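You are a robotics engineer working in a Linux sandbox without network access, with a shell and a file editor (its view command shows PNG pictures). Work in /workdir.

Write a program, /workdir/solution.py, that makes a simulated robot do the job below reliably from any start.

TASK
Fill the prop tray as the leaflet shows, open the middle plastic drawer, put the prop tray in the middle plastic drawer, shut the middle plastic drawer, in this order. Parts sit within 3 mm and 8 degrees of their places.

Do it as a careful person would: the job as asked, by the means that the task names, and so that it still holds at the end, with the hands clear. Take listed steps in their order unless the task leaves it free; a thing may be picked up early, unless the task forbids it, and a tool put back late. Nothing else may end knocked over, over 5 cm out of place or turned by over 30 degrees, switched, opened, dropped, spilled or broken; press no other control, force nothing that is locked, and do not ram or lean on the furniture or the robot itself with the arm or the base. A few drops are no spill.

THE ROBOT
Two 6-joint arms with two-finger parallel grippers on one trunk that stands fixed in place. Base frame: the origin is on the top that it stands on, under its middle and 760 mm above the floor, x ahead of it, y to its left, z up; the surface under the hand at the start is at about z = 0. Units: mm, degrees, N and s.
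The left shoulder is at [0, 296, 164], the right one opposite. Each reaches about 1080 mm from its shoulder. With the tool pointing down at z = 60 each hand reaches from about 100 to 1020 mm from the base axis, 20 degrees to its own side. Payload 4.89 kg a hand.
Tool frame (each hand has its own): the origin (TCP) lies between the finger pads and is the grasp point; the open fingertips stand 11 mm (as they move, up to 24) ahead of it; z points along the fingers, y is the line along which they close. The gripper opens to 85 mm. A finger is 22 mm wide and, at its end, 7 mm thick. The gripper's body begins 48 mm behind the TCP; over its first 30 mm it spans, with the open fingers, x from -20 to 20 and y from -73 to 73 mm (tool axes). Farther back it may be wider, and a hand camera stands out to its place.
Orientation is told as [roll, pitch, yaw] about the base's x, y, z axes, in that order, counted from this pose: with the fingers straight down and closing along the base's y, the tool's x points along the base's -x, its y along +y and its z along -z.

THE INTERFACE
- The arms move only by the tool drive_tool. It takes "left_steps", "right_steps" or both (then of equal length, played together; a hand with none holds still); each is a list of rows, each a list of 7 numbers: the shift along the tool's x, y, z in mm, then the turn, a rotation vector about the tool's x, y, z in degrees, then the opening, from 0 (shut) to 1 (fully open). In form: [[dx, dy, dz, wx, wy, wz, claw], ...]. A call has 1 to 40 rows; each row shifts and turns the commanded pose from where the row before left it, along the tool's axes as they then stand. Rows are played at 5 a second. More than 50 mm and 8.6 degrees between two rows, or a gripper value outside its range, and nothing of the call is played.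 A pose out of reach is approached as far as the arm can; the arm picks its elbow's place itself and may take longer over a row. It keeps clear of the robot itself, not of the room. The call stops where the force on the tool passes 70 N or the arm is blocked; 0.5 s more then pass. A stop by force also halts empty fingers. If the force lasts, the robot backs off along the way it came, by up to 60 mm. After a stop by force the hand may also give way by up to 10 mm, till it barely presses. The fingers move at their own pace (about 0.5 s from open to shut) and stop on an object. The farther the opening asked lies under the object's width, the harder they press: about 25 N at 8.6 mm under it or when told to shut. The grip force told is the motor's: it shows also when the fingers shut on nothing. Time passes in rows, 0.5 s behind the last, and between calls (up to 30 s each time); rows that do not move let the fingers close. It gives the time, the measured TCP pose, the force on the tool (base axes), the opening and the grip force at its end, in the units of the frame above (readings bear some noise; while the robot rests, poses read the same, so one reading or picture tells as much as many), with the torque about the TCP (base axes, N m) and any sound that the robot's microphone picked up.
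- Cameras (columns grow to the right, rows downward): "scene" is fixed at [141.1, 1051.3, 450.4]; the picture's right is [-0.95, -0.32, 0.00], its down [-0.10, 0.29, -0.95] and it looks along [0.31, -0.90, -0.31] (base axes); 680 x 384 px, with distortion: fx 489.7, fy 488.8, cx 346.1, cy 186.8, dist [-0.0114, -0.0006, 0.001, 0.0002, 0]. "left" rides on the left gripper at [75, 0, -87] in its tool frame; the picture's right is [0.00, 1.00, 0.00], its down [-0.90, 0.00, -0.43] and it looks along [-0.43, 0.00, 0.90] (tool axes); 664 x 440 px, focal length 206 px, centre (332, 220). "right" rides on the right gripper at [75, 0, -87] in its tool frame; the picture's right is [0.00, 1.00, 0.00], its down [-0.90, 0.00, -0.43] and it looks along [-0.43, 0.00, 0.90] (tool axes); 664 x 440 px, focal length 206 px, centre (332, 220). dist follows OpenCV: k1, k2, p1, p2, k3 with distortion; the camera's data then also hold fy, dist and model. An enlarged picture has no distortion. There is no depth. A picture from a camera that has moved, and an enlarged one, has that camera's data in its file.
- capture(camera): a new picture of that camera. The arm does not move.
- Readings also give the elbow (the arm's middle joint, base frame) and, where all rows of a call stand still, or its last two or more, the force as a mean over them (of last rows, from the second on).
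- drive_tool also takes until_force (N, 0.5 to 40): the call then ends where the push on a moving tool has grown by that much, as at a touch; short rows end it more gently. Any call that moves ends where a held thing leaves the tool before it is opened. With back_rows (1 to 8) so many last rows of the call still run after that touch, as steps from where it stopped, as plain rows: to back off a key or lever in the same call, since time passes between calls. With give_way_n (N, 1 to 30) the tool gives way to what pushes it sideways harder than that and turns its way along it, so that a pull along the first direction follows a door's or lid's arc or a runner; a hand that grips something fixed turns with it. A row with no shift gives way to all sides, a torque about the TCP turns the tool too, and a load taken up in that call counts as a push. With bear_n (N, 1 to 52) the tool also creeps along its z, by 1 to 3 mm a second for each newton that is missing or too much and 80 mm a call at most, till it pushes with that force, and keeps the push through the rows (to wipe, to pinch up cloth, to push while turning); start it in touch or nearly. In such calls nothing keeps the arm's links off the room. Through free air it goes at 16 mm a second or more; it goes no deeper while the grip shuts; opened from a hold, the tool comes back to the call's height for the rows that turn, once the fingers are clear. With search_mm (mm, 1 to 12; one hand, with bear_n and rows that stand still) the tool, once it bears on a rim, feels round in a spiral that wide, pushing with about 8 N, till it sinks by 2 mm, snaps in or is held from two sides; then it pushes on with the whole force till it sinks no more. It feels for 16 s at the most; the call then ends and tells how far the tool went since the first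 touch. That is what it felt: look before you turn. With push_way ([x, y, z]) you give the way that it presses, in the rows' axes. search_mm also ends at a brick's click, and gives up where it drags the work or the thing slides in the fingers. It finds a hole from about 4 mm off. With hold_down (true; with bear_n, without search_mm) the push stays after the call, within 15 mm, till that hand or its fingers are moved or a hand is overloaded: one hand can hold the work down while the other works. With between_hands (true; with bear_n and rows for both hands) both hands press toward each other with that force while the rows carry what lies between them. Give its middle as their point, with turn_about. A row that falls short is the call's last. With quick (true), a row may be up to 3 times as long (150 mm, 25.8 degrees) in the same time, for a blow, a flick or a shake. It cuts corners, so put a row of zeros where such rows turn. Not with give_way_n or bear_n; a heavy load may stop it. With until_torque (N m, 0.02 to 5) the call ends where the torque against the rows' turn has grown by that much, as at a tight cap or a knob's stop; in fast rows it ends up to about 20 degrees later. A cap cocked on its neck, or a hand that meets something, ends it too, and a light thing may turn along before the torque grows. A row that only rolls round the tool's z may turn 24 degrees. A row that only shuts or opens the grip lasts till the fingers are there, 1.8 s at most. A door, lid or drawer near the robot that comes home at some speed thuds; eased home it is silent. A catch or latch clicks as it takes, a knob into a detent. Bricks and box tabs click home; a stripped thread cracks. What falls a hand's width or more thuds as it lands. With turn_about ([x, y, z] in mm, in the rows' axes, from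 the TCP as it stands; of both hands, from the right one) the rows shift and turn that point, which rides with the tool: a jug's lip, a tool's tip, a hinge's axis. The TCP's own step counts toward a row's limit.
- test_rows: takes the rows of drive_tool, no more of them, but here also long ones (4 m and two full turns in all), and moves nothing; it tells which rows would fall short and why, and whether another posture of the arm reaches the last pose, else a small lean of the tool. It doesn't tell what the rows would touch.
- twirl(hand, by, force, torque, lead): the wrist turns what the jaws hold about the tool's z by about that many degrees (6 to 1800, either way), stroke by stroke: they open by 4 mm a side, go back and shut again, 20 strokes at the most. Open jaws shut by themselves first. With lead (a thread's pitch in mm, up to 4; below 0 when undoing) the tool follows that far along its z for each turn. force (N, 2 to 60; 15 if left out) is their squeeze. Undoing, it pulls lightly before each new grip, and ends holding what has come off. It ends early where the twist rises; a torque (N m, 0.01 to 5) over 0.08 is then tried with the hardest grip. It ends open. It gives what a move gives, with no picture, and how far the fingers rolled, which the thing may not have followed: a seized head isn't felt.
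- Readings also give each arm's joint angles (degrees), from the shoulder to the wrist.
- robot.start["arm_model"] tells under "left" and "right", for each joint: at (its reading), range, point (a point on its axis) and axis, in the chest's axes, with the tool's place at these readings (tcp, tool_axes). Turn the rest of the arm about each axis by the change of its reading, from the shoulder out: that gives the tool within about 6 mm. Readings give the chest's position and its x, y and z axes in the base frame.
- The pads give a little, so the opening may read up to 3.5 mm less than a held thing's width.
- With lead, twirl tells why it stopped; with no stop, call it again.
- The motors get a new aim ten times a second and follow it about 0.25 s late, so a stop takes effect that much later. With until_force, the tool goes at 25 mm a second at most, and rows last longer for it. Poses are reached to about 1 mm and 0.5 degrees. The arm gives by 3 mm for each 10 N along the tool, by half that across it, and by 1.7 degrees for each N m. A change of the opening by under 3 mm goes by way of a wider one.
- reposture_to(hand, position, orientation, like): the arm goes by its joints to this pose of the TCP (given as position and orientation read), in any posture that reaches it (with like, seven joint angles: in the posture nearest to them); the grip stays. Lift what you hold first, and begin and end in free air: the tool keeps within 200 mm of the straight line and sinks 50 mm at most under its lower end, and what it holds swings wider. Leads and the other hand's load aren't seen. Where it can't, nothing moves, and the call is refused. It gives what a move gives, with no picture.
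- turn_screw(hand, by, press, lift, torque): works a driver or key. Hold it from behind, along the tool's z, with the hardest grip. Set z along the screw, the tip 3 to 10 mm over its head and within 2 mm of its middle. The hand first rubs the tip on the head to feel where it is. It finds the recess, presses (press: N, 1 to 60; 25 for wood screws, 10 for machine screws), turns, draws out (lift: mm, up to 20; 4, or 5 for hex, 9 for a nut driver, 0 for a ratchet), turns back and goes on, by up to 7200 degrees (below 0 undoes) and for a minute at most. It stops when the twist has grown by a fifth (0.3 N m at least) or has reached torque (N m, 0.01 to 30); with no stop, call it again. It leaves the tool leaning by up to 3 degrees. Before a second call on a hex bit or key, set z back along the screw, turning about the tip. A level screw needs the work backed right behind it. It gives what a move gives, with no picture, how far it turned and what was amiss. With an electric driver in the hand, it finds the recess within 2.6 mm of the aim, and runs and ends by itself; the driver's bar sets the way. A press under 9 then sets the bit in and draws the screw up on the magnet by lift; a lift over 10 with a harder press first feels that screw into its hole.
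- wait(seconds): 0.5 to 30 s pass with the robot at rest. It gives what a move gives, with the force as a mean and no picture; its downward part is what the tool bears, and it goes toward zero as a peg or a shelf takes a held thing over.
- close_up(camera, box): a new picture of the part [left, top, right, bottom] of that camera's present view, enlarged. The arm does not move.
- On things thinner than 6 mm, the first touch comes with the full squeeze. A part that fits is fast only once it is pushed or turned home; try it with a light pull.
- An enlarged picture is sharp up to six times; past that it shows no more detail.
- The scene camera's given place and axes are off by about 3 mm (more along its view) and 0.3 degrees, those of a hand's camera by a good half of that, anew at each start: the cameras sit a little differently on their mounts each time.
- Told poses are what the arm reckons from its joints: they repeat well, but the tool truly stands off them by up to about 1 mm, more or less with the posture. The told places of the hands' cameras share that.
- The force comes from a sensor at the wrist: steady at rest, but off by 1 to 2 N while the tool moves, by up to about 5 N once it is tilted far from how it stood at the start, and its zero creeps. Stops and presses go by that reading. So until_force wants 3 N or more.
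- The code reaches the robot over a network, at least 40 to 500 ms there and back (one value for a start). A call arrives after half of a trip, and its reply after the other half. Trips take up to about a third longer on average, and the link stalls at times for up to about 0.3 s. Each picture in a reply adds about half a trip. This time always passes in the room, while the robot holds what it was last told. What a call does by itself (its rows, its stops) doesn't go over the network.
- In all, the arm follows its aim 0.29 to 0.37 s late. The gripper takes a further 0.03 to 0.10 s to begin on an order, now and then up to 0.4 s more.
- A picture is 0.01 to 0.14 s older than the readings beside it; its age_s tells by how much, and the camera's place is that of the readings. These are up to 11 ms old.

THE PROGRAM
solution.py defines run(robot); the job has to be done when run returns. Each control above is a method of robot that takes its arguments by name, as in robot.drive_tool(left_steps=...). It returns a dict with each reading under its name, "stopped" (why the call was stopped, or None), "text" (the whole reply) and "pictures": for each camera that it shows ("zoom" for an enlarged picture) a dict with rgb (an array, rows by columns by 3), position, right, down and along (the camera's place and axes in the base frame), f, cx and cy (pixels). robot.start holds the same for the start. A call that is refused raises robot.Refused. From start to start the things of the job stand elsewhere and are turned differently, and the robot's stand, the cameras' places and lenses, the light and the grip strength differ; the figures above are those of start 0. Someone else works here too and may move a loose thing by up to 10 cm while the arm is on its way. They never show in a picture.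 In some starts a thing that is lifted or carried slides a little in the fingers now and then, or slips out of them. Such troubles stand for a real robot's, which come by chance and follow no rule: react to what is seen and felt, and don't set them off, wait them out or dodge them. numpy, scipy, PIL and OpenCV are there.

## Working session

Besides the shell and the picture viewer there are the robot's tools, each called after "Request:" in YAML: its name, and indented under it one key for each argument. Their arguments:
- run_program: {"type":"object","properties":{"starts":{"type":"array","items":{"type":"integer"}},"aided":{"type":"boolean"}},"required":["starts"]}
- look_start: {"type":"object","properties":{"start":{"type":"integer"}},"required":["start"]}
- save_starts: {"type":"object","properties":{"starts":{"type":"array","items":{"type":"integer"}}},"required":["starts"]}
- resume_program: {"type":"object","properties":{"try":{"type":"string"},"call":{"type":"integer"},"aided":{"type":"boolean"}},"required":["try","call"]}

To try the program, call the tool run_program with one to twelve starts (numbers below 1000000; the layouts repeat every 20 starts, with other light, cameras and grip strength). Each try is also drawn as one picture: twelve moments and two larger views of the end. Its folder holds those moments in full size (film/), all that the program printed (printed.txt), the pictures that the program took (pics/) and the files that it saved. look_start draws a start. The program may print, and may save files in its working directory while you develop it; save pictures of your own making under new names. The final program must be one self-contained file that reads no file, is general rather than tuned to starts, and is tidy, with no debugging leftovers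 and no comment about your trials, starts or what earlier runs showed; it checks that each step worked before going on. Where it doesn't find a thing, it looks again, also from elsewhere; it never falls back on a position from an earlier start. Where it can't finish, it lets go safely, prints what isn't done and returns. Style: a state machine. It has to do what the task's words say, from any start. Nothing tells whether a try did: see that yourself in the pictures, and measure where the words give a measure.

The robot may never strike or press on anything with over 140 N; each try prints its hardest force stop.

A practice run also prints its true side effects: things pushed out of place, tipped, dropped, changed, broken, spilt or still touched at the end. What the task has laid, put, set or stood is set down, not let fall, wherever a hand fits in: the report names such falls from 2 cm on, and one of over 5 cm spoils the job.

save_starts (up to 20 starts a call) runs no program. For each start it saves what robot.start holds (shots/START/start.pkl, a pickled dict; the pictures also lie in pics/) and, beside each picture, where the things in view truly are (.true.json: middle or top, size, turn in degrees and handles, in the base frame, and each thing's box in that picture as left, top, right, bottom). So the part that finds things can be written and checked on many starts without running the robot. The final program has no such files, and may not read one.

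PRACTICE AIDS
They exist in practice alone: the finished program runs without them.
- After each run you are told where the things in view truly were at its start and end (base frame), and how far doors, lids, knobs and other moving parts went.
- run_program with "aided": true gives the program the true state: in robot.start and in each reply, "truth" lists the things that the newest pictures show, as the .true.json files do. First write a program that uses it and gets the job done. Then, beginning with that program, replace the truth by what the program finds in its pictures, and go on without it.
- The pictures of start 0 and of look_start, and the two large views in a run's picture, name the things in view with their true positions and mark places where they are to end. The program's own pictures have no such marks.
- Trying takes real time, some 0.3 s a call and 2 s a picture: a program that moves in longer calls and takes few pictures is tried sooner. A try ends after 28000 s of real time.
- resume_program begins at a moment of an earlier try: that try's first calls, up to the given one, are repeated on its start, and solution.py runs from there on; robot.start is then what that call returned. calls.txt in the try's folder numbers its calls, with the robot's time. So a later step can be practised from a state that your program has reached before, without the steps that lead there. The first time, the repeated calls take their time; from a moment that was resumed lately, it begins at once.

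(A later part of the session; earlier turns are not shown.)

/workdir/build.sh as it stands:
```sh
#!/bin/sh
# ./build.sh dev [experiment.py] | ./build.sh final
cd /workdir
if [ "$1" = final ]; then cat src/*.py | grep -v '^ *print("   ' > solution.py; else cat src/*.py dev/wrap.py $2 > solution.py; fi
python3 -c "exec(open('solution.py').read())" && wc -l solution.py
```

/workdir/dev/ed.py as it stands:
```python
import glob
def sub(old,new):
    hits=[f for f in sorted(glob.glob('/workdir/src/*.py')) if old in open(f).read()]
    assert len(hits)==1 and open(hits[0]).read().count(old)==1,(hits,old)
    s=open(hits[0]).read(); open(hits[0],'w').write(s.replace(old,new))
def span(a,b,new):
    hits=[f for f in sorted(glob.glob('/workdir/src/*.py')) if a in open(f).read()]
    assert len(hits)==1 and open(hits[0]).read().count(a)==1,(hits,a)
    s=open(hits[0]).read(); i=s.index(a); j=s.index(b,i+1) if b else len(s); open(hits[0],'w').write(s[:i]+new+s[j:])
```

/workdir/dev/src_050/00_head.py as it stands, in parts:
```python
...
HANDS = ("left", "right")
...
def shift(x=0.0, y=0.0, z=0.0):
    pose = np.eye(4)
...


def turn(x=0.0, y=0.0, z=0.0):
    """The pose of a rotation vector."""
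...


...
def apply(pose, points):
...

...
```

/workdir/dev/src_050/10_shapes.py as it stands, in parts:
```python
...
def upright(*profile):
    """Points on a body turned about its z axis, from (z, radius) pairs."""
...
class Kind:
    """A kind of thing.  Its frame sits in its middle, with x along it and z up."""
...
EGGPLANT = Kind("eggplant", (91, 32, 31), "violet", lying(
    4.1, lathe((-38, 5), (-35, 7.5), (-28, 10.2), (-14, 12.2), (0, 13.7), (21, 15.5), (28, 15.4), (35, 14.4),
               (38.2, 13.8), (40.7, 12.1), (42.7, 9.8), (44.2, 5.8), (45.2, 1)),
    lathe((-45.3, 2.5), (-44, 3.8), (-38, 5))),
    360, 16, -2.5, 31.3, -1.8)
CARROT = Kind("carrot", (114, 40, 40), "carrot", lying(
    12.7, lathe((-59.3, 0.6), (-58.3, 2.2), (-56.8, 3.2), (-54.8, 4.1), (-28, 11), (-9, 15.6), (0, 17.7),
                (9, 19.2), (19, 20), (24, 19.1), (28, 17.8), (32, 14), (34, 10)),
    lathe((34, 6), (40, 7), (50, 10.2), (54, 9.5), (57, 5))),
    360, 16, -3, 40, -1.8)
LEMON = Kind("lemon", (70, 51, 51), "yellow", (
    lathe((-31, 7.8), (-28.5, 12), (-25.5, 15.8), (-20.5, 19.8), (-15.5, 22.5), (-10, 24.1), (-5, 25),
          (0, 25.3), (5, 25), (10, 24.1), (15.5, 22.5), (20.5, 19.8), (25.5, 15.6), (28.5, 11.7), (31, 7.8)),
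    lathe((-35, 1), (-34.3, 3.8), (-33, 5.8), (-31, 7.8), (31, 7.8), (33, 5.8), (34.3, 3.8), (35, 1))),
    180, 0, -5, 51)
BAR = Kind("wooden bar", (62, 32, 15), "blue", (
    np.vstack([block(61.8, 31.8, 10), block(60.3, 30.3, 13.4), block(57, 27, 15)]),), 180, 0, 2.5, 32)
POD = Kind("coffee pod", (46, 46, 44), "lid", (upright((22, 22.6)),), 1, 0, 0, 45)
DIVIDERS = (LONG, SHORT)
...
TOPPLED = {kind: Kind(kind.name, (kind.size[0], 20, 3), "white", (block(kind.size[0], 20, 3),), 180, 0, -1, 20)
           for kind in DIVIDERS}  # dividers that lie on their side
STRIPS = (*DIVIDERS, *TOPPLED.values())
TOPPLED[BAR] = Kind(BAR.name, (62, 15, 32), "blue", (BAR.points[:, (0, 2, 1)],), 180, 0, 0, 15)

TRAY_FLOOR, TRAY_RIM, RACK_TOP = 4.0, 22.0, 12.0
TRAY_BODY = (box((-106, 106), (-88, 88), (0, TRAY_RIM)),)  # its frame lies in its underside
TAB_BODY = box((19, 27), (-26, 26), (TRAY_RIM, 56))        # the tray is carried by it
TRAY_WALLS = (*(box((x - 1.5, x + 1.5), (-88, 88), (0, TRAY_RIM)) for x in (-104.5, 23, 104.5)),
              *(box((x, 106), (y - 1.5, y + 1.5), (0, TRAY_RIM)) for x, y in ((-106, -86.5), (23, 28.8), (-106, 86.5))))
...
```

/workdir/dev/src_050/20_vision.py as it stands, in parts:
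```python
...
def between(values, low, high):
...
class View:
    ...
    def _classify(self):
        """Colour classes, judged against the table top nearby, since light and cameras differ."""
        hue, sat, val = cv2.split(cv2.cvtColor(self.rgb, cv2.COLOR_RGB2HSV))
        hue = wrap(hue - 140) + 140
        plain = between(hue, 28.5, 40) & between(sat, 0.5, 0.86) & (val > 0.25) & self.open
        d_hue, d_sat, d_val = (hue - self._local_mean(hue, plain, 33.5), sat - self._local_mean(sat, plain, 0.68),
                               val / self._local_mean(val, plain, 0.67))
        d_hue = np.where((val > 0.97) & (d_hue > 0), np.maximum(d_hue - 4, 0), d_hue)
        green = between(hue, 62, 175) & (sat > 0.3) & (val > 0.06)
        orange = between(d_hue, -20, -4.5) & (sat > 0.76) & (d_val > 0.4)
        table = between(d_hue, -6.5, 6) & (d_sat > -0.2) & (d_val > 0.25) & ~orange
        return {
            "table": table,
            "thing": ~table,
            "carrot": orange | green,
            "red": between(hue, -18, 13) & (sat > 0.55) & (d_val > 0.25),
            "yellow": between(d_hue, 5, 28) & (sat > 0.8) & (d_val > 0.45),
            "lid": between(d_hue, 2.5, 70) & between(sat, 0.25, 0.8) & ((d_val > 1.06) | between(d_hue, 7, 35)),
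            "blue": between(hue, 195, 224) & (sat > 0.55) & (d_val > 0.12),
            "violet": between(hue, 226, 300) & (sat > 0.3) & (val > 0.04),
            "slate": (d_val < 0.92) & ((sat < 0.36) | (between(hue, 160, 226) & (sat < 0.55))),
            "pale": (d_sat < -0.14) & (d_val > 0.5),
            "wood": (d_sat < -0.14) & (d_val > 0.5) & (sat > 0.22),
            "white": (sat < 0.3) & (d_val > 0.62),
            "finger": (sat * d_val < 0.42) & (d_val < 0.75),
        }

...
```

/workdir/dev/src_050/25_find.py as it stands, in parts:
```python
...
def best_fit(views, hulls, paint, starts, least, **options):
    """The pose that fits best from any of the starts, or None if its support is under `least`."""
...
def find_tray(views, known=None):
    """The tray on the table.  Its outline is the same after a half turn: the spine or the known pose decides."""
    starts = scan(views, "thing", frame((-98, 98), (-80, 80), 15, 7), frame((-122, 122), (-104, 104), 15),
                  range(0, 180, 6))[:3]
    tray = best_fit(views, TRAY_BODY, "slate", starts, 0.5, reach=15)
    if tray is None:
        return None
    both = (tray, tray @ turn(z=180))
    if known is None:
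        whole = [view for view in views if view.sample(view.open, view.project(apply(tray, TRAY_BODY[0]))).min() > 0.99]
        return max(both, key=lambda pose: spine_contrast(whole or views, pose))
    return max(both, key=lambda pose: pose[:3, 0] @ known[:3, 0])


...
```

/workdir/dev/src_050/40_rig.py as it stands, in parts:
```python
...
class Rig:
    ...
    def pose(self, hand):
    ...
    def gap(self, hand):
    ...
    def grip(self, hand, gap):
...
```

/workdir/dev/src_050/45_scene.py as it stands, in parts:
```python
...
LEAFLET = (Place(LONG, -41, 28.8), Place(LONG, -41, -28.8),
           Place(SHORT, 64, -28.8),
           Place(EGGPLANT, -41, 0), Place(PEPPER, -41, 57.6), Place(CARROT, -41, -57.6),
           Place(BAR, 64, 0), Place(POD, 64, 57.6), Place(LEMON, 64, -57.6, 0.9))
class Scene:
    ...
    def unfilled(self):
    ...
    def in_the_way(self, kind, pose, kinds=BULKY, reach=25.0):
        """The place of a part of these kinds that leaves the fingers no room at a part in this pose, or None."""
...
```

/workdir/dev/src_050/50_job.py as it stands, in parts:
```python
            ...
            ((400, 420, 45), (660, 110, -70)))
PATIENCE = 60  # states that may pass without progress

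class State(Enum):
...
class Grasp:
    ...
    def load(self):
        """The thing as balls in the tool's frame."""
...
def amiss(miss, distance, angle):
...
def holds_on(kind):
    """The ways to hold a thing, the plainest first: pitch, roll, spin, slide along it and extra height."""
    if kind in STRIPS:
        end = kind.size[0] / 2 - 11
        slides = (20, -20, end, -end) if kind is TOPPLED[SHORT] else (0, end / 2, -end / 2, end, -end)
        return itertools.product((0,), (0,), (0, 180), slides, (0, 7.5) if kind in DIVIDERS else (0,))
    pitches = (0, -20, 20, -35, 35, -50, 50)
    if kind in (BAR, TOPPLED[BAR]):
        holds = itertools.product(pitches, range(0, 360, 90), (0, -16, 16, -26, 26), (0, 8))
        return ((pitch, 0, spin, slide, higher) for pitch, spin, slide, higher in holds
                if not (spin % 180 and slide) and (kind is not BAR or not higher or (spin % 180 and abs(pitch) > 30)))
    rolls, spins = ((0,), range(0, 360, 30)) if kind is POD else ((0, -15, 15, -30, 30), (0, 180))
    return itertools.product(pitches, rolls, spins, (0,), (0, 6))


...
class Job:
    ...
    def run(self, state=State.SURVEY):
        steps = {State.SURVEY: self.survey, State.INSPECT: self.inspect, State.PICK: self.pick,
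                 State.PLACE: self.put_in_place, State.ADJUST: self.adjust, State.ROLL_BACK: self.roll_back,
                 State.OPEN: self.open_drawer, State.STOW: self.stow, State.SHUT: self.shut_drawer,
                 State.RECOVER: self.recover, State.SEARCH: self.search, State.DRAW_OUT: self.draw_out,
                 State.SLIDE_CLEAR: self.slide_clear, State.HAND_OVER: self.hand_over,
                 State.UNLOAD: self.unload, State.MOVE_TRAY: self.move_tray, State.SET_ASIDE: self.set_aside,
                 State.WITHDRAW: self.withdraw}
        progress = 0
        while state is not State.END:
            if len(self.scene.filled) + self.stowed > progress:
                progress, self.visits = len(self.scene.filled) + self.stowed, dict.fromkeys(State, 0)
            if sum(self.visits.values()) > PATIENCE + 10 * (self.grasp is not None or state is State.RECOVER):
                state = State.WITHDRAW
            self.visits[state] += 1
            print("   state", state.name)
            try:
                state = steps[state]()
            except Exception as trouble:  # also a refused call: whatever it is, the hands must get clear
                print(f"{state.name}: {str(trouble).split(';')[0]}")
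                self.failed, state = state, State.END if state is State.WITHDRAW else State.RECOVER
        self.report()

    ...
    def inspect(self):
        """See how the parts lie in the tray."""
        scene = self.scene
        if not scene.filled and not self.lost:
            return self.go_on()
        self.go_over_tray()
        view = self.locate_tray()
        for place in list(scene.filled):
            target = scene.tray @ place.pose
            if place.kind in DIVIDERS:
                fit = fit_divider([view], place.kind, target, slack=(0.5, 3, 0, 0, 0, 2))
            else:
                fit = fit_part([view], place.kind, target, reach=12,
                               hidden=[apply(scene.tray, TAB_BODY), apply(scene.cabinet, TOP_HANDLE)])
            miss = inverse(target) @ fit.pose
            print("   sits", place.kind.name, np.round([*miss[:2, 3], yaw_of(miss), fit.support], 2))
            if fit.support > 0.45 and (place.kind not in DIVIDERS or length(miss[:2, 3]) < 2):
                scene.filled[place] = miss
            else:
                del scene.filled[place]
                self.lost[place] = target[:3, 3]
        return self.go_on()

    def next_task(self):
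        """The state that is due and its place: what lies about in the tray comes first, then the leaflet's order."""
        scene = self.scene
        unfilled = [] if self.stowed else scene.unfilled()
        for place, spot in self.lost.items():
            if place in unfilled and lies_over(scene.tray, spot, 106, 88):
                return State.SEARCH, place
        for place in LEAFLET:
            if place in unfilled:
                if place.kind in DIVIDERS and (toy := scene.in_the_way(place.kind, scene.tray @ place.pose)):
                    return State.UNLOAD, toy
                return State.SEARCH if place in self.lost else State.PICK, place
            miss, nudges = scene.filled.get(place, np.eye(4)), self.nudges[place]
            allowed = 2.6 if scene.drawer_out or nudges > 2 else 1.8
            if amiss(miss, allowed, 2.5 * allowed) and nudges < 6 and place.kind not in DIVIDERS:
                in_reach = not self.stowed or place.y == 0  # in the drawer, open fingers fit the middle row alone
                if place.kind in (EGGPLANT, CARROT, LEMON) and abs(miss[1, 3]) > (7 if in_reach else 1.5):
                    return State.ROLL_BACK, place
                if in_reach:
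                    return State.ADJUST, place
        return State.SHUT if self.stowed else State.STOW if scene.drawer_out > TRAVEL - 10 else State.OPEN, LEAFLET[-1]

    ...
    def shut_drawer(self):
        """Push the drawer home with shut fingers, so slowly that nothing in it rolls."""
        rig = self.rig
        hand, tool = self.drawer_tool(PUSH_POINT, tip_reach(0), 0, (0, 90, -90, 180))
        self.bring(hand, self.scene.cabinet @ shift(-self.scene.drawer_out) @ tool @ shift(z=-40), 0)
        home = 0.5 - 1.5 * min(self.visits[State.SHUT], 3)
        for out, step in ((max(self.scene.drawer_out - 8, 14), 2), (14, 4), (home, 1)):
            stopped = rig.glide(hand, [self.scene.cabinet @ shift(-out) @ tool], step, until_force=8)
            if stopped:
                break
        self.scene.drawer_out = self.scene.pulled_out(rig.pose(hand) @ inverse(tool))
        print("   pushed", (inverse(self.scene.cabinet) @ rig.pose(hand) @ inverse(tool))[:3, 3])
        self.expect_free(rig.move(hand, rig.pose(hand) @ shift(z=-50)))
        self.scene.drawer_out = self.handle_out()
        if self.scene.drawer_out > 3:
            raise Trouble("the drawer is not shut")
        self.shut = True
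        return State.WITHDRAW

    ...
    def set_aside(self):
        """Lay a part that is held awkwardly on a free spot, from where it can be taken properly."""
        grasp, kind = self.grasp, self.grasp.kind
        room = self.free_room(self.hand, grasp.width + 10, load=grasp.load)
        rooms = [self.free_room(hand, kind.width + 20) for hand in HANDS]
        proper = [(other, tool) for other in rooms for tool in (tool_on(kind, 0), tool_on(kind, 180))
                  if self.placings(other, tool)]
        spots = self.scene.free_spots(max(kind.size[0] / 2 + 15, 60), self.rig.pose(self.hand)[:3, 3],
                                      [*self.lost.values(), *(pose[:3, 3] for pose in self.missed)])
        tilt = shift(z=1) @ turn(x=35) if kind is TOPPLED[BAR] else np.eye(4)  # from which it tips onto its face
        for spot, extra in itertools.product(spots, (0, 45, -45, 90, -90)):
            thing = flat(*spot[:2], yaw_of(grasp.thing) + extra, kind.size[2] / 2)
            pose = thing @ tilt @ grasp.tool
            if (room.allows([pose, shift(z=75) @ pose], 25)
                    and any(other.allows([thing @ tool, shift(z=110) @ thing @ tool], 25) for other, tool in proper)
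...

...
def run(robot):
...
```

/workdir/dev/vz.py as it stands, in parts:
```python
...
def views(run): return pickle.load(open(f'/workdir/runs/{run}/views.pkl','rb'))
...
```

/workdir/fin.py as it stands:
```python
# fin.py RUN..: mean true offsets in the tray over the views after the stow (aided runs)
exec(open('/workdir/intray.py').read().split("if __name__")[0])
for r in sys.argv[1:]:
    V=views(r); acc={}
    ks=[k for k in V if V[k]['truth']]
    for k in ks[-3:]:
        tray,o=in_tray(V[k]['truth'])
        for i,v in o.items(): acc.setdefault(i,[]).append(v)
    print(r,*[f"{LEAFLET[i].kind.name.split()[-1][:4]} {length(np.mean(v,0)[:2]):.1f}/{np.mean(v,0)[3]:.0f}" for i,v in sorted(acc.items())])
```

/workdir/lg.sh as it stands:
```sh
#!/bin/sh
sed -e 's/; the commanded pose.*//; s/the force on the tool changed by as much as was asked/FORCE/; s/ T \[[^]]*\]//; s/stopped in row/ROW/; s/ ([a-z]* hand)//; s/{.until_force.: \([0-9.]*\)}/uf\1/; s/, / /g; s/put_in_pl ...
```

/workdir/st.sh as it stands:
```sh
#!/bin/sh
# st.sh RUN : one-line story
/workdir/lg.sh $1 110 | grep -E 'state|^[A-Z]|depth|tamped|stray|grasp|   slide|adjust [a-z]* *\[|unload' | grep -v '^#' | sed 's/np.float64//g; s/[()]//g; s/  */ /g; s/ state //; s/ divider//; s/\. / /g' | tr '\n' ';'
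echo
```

View /workdir/v/a.png

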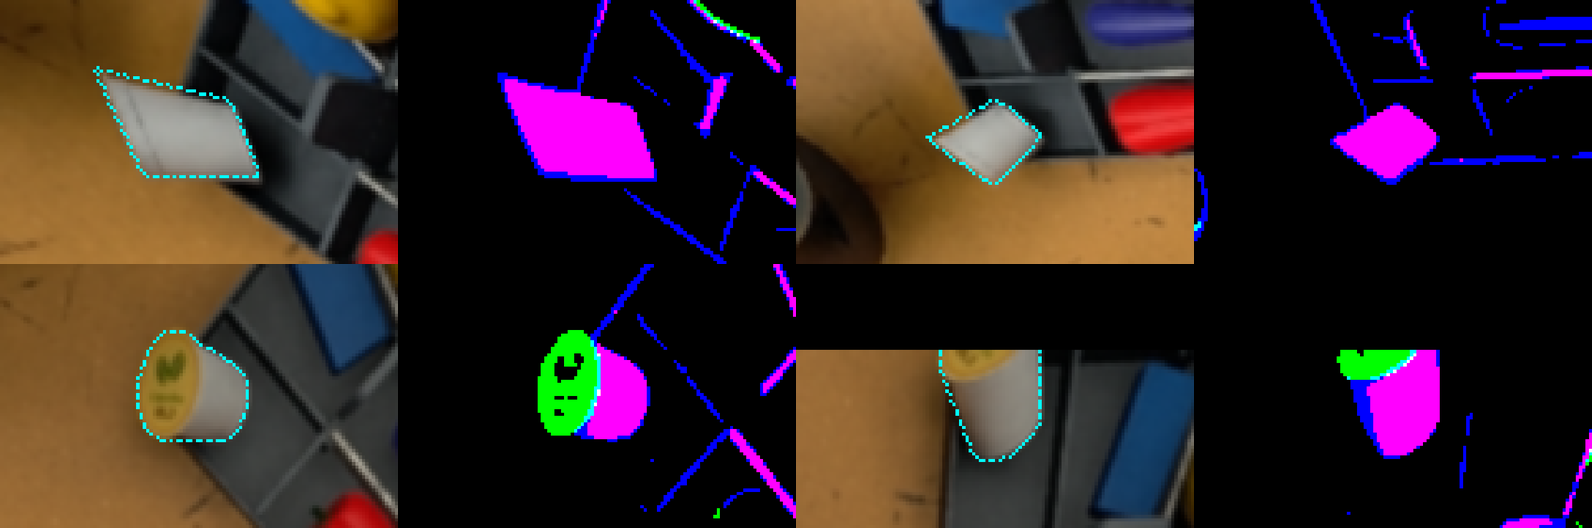

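```bash
cd /workdir && cat > /tmp/e5.py <<'E'
exec(open('/workdir/dev/ed.py').read())
sub('''180, 0, 0, 15)
''','''180, 0, 0, 15)
TOPPLED[POD] = Kind(POD.name, (46, 38, 44), "cup", tuple(
    apply(turn(y=65), hull) for hull in (upright((-22, 16.5), (22, 21)), POD.points)), 360, 0, 0, 41)
RIGHTING = {TOPPLED[BAR]: shift(z=1) @ turn(x=35),  # from there it tips onto its face
            TOPPLED[POD]: shift(z=-3) @ turn(y=-65)}
''')
sub('''        return {
            "table": table,''','''        lid = between(d_hue, 2.5, 70) & between(sat, 0.25, 0.8) & ((d_val > 1.06) | between(d_hue, 7, 35))
        white = (sat < 0.3) & (d_val > 0.62)
        return {
            "table": table,''')
sub('''            "lid": between(d_hue, 2.5, 70) & between(sat, 0.25, 0.8) & ((d_val > 1.06) | between(d_hue, 7, 35)),
''','''            "lid": lid,
            "cup": lid | white,
''')
sub('''            "white": (sat < 0.3) & (d_val > 0.62),
''','''            "white": white,
''')
sub('''    rolls, spins = ((0,), range''','''    if kind is TOPPLED[POD]:  # from the side of its lid, so that it can be stood up
        return ((pitch * (1 - spin // 90), 0, spin, 0, higher)
                for pitch, spin, higher in itertools.product((20, 35, 50), (0, 180), (0, 5, 9)))
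    rolls, spins = ((0,), range''')
sub('''        tilt = shift(z=1) @ turn(x=35) if kind is TOPPLED[BAR] else np.eye(4)  # from which it tips onto its face
''','')
sub('''            pose = thing @ tilt @ grasp.tool''','''            pose = thing @ RIGHTING.get(kind, np.eye(4)) @ grasp.tool''')
sub('''    tray = best_fit(views, TRAY_BODY, "slate", starts, 0.5, reach=15)
''','''    tray = best_fit(views, TRAY_BODY, "slate", starts, 0.5 if known is None else 0.28, reach=15)  # toys hide its rim
''')
sub('''        for place in list(scene.filled):
            target = scene.tray @ place.pose
''','''        for place in sorted(scene.filled, key=LEAFLET.index, reverse=True):
            target = scene.tray @ place.pose
''')
span('''        for place in LEAFLET:
            if place in unfilled:''','''        return State.SHUT if self.stowed else''','''        for place, miss in scene.filled.items():
            allowed = 2.6 if scene.drawer_out or self.nudges[place] > 2 else 1.8
            if amiss(miss, allowed, 2.5 * allowed) and self.nudges[place] < 8 and place.kind not in DIVIDERS:
                in_reach = not self.stowed or place.y == 0  # in the drawer, open fingers fit the middle row alone
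                if place.kind in (EGGPLANT, CARROT, LEMON) and abs(miss[1, 3]) > (7 if in_reach else 1.5):
                    return State.ROLL_BACK, place
                if in_reach:
                    return State.ADJUST, place
        for place in unfilled[:1]:
            if place.kind in DIVIDERS and (toy := scene.in_the_way(place.kind, scene.tray @ place.pose)):
                return State.UNLOAD, toy
            return State.SEARCH if place in self.lost else State.PICK, place
''')
sub('''"""The state that is due and its place: what lies about in the tray comes first, then the leaflet's order."""''','''"""The state that is due and its place: what lies amiss in the tray comes first, then the leaflet's order."""''')
sub('''PATIENCE = 60  # states that may pass without progress''','''PATIENCE = 60  # states that may pass without progress, and again after each of three tries to stow the tray''')
sub('''            if sum(self.visits.values()) > PATIENCE + 10 * (self.grasp is not None or state is State.RECOVER):''','''            patience = PATIENCE * (1 + min(self.visits[State.STOW], 3))
            if sum(self.visits.values()) > patience + 10 * (self.grasp is not None or state is State.RECOVER):''')
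E
python3 /tmp/e5.py; cat > dev/e23.py <<'E'
def experiment(job):
    """resumed after the tray has slipped"""
    job.hand = min(HANDS, key=lambda h: job.rig.pose(h)[2, 3]); job.rig.opening[job.hand] = job.rig.gap(job.hand)
    job.place = LEAFLET[-1]; job.scene.filled = {p: np.eye(4) for p in LEAFLET}; job.scene.drawer_out = 205.0
    job.scene.tray, job.scene.cabinet, job.scene.leaflet = (np.array(p) for p in KNOWN)
    job.run(State.RECOVER)
E
cat > dev/known.py <<'E'
import sys,pickle
V=pickle.load(open(f'/workdir/runs/{sys.argv[1]}/views.pkl','rb')); p=V[max(k for k in V if k<=int(sys.argv[2]))]
print('KNOWN =',[p[k].tolist() for k in ('tray','cabinet','leaflet')])
E
python3 dev/known.py 050_start72 250 > /tmp/k.py; ./build.sh dev "/tmp/k.py dev/e23.py"
```

```text
2133 solution.py
```

Request:
resume_program:
  try: "050_start72"
  call: 575
  aided: true

```text
start 72: the program ran to its end; ended at 1384 s after 113 calls; force stops 0; side effects: none; picture: runs/051_start72/film.png
truly, at the start (base frame, mm): prop tray middle [203.0, -91.0, 28.0], turned -132.0 degrees; long divider middle [435.0, -10.0, 22.0], turned -91.0 degrees; long divider middle [480.0, -11.0, 22.0], turned -91.0 degrees; short divider middle [525.0, -11.0, 22.0], turned -91.0 degrees; toy carrot middle [296.0, -373.0, 20.0], turned -12.0 degrees; toy eggplant middle [214.0, -474.0, 16.0], turned 57.0 degrees; toy pepper middle [537.0, -382.0, 22.0], turned -110.0 degrees; toy lemon middle [472.0, -570.0, 25.0], turned 34.0 degrees; flat wooden bar middle [649.0, -392.0, 8.0], turned 5.0 degrees; coffee pod middle [342.0, -480.0, 22.0], turned -53.0 degrees; toy carrot middle [217.0, 200.0, 20.0], turned -159.0 degrees; toy eggplant middle [425.0, 295.0, 16.0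], turned -176.0 degrees; toy lemon middle [295.0, 299.0, 25.0], turned 64.0 degrees; coffee pod middle [418.0, 129.0, 22.0], turned 89.0 degrees; middle plastic drawer middle [741.0, -487.0, 136.0], slid to 0.0 (shut 0.0, open 210.0); middle plastic drawer inside top [704.0, -457.0, 122.0], turned -128.0 degrees
truly, at the end (base frame, mm): prop tray middle [704.0, -455.0, 150.0], turned -129.0 degrees; long divider middle [708.0, -404.0, 136.0], turned -129.0 degrees; long divider middle [752.0, -440.0, 136.0], turned -129.0 degrees; toy carrot middle [296.0, -373.0, 20.0], turned -12.0 degrees; toy eggplant middle [214.0, -474.0, 16.0], turned 57.0 degrees; toy pepper middle [774.0, -458.0, 149.0], turned -129.0 degrees; toy lemon middle [472.0, -570.0, 25.0], turned 34.0 degrees; flat wooden bar middle [663.0, -505.0, 134.0], turned -129.0 degrees; coffee pod middle [342.0, -480.0, 22.0], turned -53.0 degrees; toy carrot middle [683.0, -386.0, 146.0], turned -129.0 degrees; toy eggplant middle [729.0, -424.0, 142.0], turned -131.0 degrees; toy lemon middle [617.0, -469.0, 152.0], turned 50.0 degrees; coffee pod middle [708.0, -539.0, 149.0], turned 84.0 degrees; middle plastic drawer middle [742.0, -487.0, 136.0], slid to 1.9 (shut 0.0, open 210.0); middle plastic drawer inside top [705.0, -457.0, 122.0], turned -129.0 degrees; marker cap middle [403.0, -413.0, 10.0], turned -124.0 degrees
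truly, parts that move: middle plastic drawer slides from 0 (shut) to 210 (open) mm: 0 at the start, 0 to 204.9 on the way, 1.9 at the end; bottom plastic drawer slides from 0 (shut) to 210 (open) mm: 0.1 at the start, 0.1 to 0.1 on the way, 0.1 at the end; top plastic drawer slides from 0 (shut) to 210 (open) mm: 0.2 at the start, 0.2 to 0.2 on the way, 0.2 at the end
The job is done.
```

```bash
cd /workdir && ./st.sh 051_start72 | cut -c1-1200; ./lg.sh 051_start72 900 | grep -m2 "pic.*tray'"; ./lg.sh 051_start72 200 | grep -v '^     off' | awk '/state SHUT/{f=1} f' | sed 's/experiment\///'; ./lg.sh 051_start72 200 | grep -E "^   (drawer|cabinet|mount)"; python3 fin.py 051_start72; grep -h "handle out" runs/0[34]*/log.txt | awk '{printf "%s ", $3}'
```

```text
RECOVER;SURVEY;INSPECT;ADJUST; adjust pepper [ 2.7 0.1 -0.1];INSPECT;ADJUST; adjust carrot [5.9 0.5 0.8];INSPECT;ADJUST;INSPECT;STOW;INSPECT;ADJUST;INSPECT;ROLL_BACK;INSPECT;SHUT;WITHDRAW;The job is done.;
#5 pic experiment/survey/_calibrate ('prop tray' [191.0 -98.0 28.0] -132.0 0) ('long divider' [197.0 -48.0 14.0] -132.0 0) ('long divider' [240.0 -87.0 14.0] -132.0 0) ('short divider' [127.0 -126.0 14.0] -132.0 0) ('toy carrot' [296.0 -373.0 20.0] -12.0 0) ('toy eggplant' [214.0 -474.0 16.0] 57.0 0) ('toy pepper' [260.0 -108.0 26.0] -132.0 0) ('toy lemon' [472.0 -570.0 25.0] 34.0 0) ('flat wooden bar' [146.0 -146.0 12.0] -132.0 0) ('toy carrot' [173.0 -34.0 24.0] -132.0 0) ('toy eggplant' [218.0 -68.0 19.0] -134.0 30) ('toy lemon' [106.0 -108.0 29.0] 47.0 8) ('coffee pod' [188.0 -185.0 26.0] 81.0 0) ('middle plastic drawer' [583.0 -359.0 136.0] 204.9 None) ('marker cap' [403.0 -413.0 10.0] -124.0 0)
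#72 pic experiment/stow/carry_tray ('prop tray' [523.0 -309.0 234.0] -129.0 1) ('long divider' [527.0 -258.0 220.0] -129.0 1) ('long divider' [571.0 -294.0 220.0] -129.0 1) ('short divider' [461.0 -341.0 221.0] -129.0 1) ('toy pepper' [593.0 -313.0 232.0] -130.0 1) ('flat wooden bar' [481.0 -360.0 218.0] -129.0 1) ('toy carrot' [502.0 -241.0 230.0] -129.0 1) ('toy eggplant' [548.0 -278.0 225.0] -131.0 30) ('toy lemon' [439.0 -325.0 236.0] 50.0 8) ('coffee pod' [527.0 -394.0 232.0] 84.0 1)
   state SHUT
#101 1340.0 shut_drawer/bring/park/travel r n9  [399.8 -379.0 399.5] [0.0 0.0 -0.1] F [0.5 0.1 -1.0] gap 85.1 0.2 
#102 1341.5 shut_drawer/bring/grip l n2  [380.3 429.5 399.3] [-0.1 0.0 0.0] F [1.9 0.0 -0.5] gap 0.0 21.2 
#103 1347.4 shut_drawer/bring/travel l n26  [400.5 -210.3 201.7] [-0.6 -70.2 -38.0] F [0.2 0.7 6.4] gap 0.0 20.9 
#104 1353.5 shut_drawer/glide l n27 uf8 [435.4 -238.3 188.4] [-0.6 -70.2 -38.0] F [-1.7 1.8 7.9] gap 0.0 16.2 
#105 1359.4 shut_drawer/glide l n26 uf8 [505.9 -295.1 187.5] [-0.6 -70.2 -38.0] F [-0.9 2.7 6.4] gap 0.0 16.3 
#106 1365.3 shut_drawer/glide l n26 uf8 [577.4 -352.8 187.4] [-0.6 -70.2 -38.1] F [-1.5 1.7 6.2] gap 0.0 16.3 
#107 1369.6 shut_drawer/glide l n18 uf8 [588.6 -362.0 187.3] [-0.2 -69.8 -38.4] F [-1.0 2.9 7.2] gap 0.0 16.0 
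   pushed [ 0.23 -0.48 -0.08]
#108 1371.0 shut_drawer l n4  [552.8 -333.1 204.2] [-0.3 -69.8 -38.4] F [0.3 0.2 5.3] gap 0.0 21.5 
#109 1378.0 cabinet/look_down_front/hover/bring_camera/bring/park/travel l n31  [380.9 429.6 400.6] [0.0 0.1 0.0] F [2.0 0.0 -0.2] gap 0.0 21.0 
#110 1380.7 cate_cabinet/look_down_front/hover/bring_camera/bring/travel r n10  [664.2 -423.7 374.8] [-0.3 -0.2 -38.9] F [0.0 0.4 -0.9] gap 85.1 0.0 
#111 pic riment/shut_drawer/handle_out/locate_cabinet/look_down_front ('prop tray' [704.0 -455.0 150.0] -129.0 0) ('long divider' [708.0 -404.0 136.0] -129.0 0) ('long divider' [752.0 -440.0 136.0] -1
   cabinet [ 1.17 -0.59  0.04  0.85]
#112 pic shut_drawer/handle_out ('top plastic drawer' [744.0 -488.0 216.0] 0.2 None)
   handle out 1.5
   state WITHDRAW
#113 1383.8 withdraw/park/travel r n10  [399.5 -379.6 399.5] [0.0 -0.1 0.1] F [0.5 -0.1 -0.7] gap 85.1 0.1 
The job is done.
  cpu 5.669935799
   mount left [ 1.67  0.53 -0.77  0.98]
   mount right [ 0.38 -1.12  2.38  1.  ]
   drawer [ 1.55 -0.08 -0.03  0.85]
   cabinet [ 1.17 -0.59  0.04  0.85]
051_start72 divi 0.9/0 divi 0.9/0 divi 1.6/0 eggp 1.5/-2 pepp 1.2/-0 carr 2.1/0 bar 1.0/0 pod 1.7/0 lemo 2.0/-1
0.75 0.0 0.25 0.25 0.5 0.5 0.5 0.25 0.25 0.0 0.0 0.25 0.25 0.5 0.25 0.5 0.25 0.75 0.25 0.25 1.0 0.25 0.0 1.0 0.25 
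```

```bash
cd /workdir && cat > /tmp/e6.py <<'E'
exec(open('/workdir/dev/ed.py').read())
sub('''        home = 0.5 - 1.5 * min(self.visits[State.SHUT], 3)
        for out, step in ((max(self.scene.drawer_out - 8, 14), 2), (14, 4), (home, 1)):
''','''        tries = min(self.visits[State.SHUT], 3)
        for out, step in ((max(self.scene.drawer_out - 8, 14), 2), (14, 4), (-0.5 - 1.5 * tries, 1)):
''')
sub('''        if self.scene.drawer_out > 3:
''','''        if self.scene.drawer_out > 0.3 + tries:
''')
E
python3 /tmp/e6.py; ./lg.sh 036_start44 170 | grep -E "^#27[4-8] "; python3 dev/known.py 036_start44 274 > /tmp/k.py; ./build.sh dev "/tmp/k.py dev/e23.py"
```

```text
#274 491.2 stow/carry_tray/glide r n24  [266.1 -26.2 136.5] [0.0 0.2 138.8] F [0.2 0.7 -0.1] gap 0.0 24.2 ROW 20: the held thing left the tool
#275 492.4 stow/carry_tray/let_go/grip r n2  [266.1 -26.2 136.6] [0.0 0.2 138.8] F [0.0 0.8 -0.1] gap 11.9 0.0 
#276 494.7 stow/carry_tray/let_go r n8  [265.7 -26.5 186.7] [-0.1 0.2 138.8] F [0.0 0.8 -0.1] gap 11.9 0.1 
#277 495.7 recover/grip r n2  [265.7 -26.5 186.6] [0.0 0.2 138.8] F [0.0 1.1 -0.3] gap 16.1 0.2 
#278 498.3 recover/glide r n8 uf15 [266.4 -26.2 226.7] [0.0 0.2 138.8] F [-0.5 0.6 -0.2] gap 16.1 0.1 
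2133 solution.py
```

Request:
resume_program:
  try: "036_start44"
  call: 276
  aided: true

```text
start 44: the program ran to its end; ended at 1065 s after 327 calls; force stops 0; side effects: prop tray was dropped, not set down; prop tray was let fall 5 cm into its place; picture: runs/052_start44/film.png
truly, at the start (base frame, mm): prop tray middle [251.0, -42.0, 28.0], turned 49.0 degrees; long divider middle [490.0, 76.0, 22.0], turned -89.0 degrees; long divider middle [535.0, 77.0, 22.0], turned -89.0 degrees; short divider middle [580.0, 77.0, 22.0], turned -89.0 degrees; toy carrot middle [342.0, -403.0, 20.0], turned 13.0 degrees; toy eggplant middle [354.0, -282.0, 16.0], turned -104.0 degrees; toy pepper middle [681.0, -215.0, 22.0], turned -8.0 degrees; toy lemon middle [464.0, -501.0, 25.0], turned 91.0 degrees; flat wooden bar middle [709.0, -39.0, 8.0], turned 177.0 degrees; coffee pod middle [520.0, -402.0, 22.0], turned 60.0 degrees; toy carrot middle [265.0, 459.0, 20.0], turned -73.0 degrees; toy eggplant middle [402.0, 378.0, 16.0], turned 54.0 degrees; toy lemon middle [390.0, 194.0, 25.0], turned -87.0 degrees; coffee pod middle [533.0, 248.0, 22.0], turned -126.0 degrees; middle plastic drawer middle [804.0, -499.0, 136.0], slid to 0.0 (shut 0.0, open 210.0); middle plastic drawer inside top [765.0, -472.0, 122.0], turned -124.0 degrees
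truly, at the end (base frame, mm): prop tray middle [249.0, -28.0, 28.0], turned 50.0 degrees; long divider middle [245.0, -78.0, 14.0], turned -130.0 degrees; long divider middle [202.0, -41.0, 14.0], turned -130.0 degrees; short divider middle [312.0, 3.0, 14.0], turned 50.0 degrees; toy carrot middle [268.0, -97.0, 24.0], turned 51.0 degrees; toy eggplant middle [225.0, -59.0, 20.0], turned 51.0 degrees; toy pepper middle [180.0, -22.0, 26.0], turned 50.0 degrees; toy lemon middle [464.0, -501.0, 25.0], turned 91.0 degrees; flat wooden bar middle [289.0, 21.0, 12.0], turned 51.0 degrees; coffee pod middle [520.0, -402.0, 22.0], turned 60.0 degrees; toy carrot middle [265.0, 459.0, 20.0], turned -73.0 degrees; toy eggplant middle [402.0, 378.0, 16.0], turned 54.0 degrees; toy lemon middle [332.0, -14.0, 29.0], turned -130.0 degrees; coffee pod middle [246.0, 58.0, 26.0], turned -20.0 degrees; middle plastic drawer middle [636.0, -384.0, 136.0], slid to 203.7 (shut 0.0, open 210.0); middle plastic drawer inside top [596.0, -356.0, 122.0], turned -124.0 degrees
truly, parts that move: middle plastic drawer slides from 0 (shut) to 210 (open) mm: 0 at the start, 0 to 203.8 on the way, 203.7 at the end
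HAND_OVER: stopped in row 8 (right hand): the held thing left the tool
ADJUST: stopped in row 2 (right hand): the held thing left the tool
PICK: the fingers did not close on the coffee pod
Not done: the tray is not in the drawer; the drawer is not shut
```

```bash
cd /workdir && ./st.sh 052_start44 | cut -c1-3200; ./lg.sh 052_start44 200 | grep -v '^     off' | grep -B5 -E "did not close|ADJUST: " | sed 's/experiment\///'; python3 tl.py 052_start44 pod 0 400 | grep -o "^#[0-9]* TRUE[^;]*"
```

```text
RECOVER;SURVEY;INSPECT;SEARCH; stray [0.95 44 269.9 72.9 31.6];PICK; grasp coffee pod right 174 False 61 [270 73 32.] [ 8 0 30.];SET_ASIDE;INSPECT;SEARCH; stray [0.97 3 328.4 5.7 16.0];PICK;SLIDE_CLEAR; slide 20 169 [31 0.];INSPECT;SEARCH; stray [0.97 3 313.1 8.4 15.7];PICK;SLIDE_CLEAR; slide 5 206 [15 0.];INSPECT;SEARCH; stray [0.98 3 310.1 6.5 15.8];PICK;SLIDE_CLEAR; slide 5 178 [31 0.];INSPECT;SEARCH; stray [0.98 3 305.8 5.7 15.1];PICK; grasp short right 165 False 26 [306 6 15.] [27 0 23.];HAND_OVER;HAND_OVER: ROW 8: the held thing left the tool;RECOVER;INSPECT;SEARCH; stray [1.06 20 424.3 51.1 10.0];PICK; grasp short right 6 True 23 [424 51 10.] [-0 0 20.];SET_ASIDE;INSPECT;ADJUST; adjust eggplant [-6.5 1.5 2 ];ADJUST: ROW 2: the held thing left the tool;RECOVER;INSPECT;ADJUST; adjust eggplant [-6.8 -0.1 2 ];INSPECT;ADJUST; adjust pepper [-5.3 0.2 0.9];INSPECT;ADJUST; adjust carrot [-3.7 -3.3 -2.4];INSPECT;ADJUST;INSPECT;ADJUST; adjust lemon [-7.6 -0.6 1.7];INSPECT;UNLOAD; unload lemon;SET_ASIDE;INSPECT;SEARCH; stray [1.06 20 430.6 -45.2 10.0];PICK; grasp short right 2 True 23 [431 -45 10.] [-0 0 20.];PLACE; depth -0.1 0;INSPECT;ADJUST;INSPECT;SEARCH; stray [1.02 44 355.7 119.7 22.0];PICK; grasp coffee pod right 7 True 65 [356 120 22.] [-0 0 22.];PICK: the fingers did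 not close on the coffee pod;RECOVER;INSPECT;SEARCH; stray [1.03 44 414.7 46.9 22.0];PICK; grasp coffee pod right 5 True 65 [415 47 22.] [-0 0 22.];PLACE;INSPECT;SEARCH; stray [1.06 51 355.7 -151.0 25.5];PICK; grasp lemon right 4 True 71 [ 356 -151 26.] [-0 0 16.];PLACE;WITHDRAW;Not done: the tray is not in the drawer; the drawer is not shut;
#133 741.4 adjust/lift_in_cell/bring/travel r n6  [228.7 -49.0 110.5] [0.0 0.0 52.7] F [0.0 0.5 -0.5] gap 37.1 0.1 
#134 743.7 adjust/lift_in_cell/come_down/feel_to r n8 uf5.0 [228.7 -48.9 73.9] [0.0 0.0 52.6] F [0.0 0.7 -0.1] gap 37.1 0.0 
#135 745.5 adjust/lift_in_cell/come_down/feel_to r n6 uf5.0 [228.7 -49.2 48.7] [0.0 0.0 52.7] F [-0.3 0.2 0.1] gap 37.1 0.1 
#136 746.8 adjust/lift_in_cell/grip r n2  [228.7 -49.2 48.8] [0.0 0.0 52.7] F [-0.3 0.5 0.4] gap 27.6 3.7 
#137 748.0 adjust/lift_in_cell r n2  [228.7 -49.2 52.1] [0.0 0.0 52.7] F [-0.1 0.5 -0.2] gap 25.9 0.1 ROW 2: the held thing left the tool
ADJUST: ROW 2: the held thing left the tool
--
#269 pic pick/sight
   sight [0.3  0.97 0.   1.  ]
#270 964.6 pick r n4  [356.2 120.6 90.2] [0.2 0.1 -0.1] F [-0.1 0.5 0.1] gap 65.1 0.0 
#271 967.3 pick/feel_to r n10 uf5.0 [356.0 120.8 44.1] [0.2 0.0 -0.1] F [0.0 0.9 -0.2] gap 65.1 0.0 
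#272 968.7 pick/grip r n2  [355.9 120.9 43.9] [-0.2 -0.2 -0.1] F [0.1 0.5 0.2] gap 0.0 16.5 
PICK: the fingers did not close on the coffee pod
#5 TRUE [520 -402 22] 60 0
#5 TRUE [269 73 31] -74 58
#40 TRUE [355 121 22] -68 0
#277 TRUE [414 48 22] -70 0
#292 TRUE [278 6 137] -19 0
#294 TRUE [246 58 88] -19 0
#303 TRUE [246 58 26] -20 0
```

```bash
cd /workdir && cat > dev/e24.py <<'E'
def experiment(job):
    """own fault injection: the tray falls once, tilted, during the lift"""
    rig, glide, todo = job.rig, job.rig.glide, [1]
    rng = np.random.default_rng(int(abs(rig.robot.start["pictures"]["left"]["rgb"].astype(int).sum())))
    def spoiled(hand, poses, *a, **options):
        if _tb.extract_stack()[-2].name == 'carry_tray' and todo:
            todo.pop(); h, tilt, way = rng.uniform(45, 80), rng.uniform(4, 10), rng.uniform(0, 2 * np.pi)
            glide(hand, [shift(z=20) @ rig.aim[hand], shift(z=h) @ rig.aim[hand] @ turn(tilt * np.cos(way), tilt * np.sin(way))], 5)
            rig.grip(hand, 10); rig.grip(hand, 0)
            return 'TEST DROP tray %.0f mm %.0f deg' % (h, tilt)
        return glide(hand, poses, *a, **options)
    rig.glide = spoiled
    job.run()
E
./build.sh dev dev/e24.py
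```

```text
2139 solution.py
```

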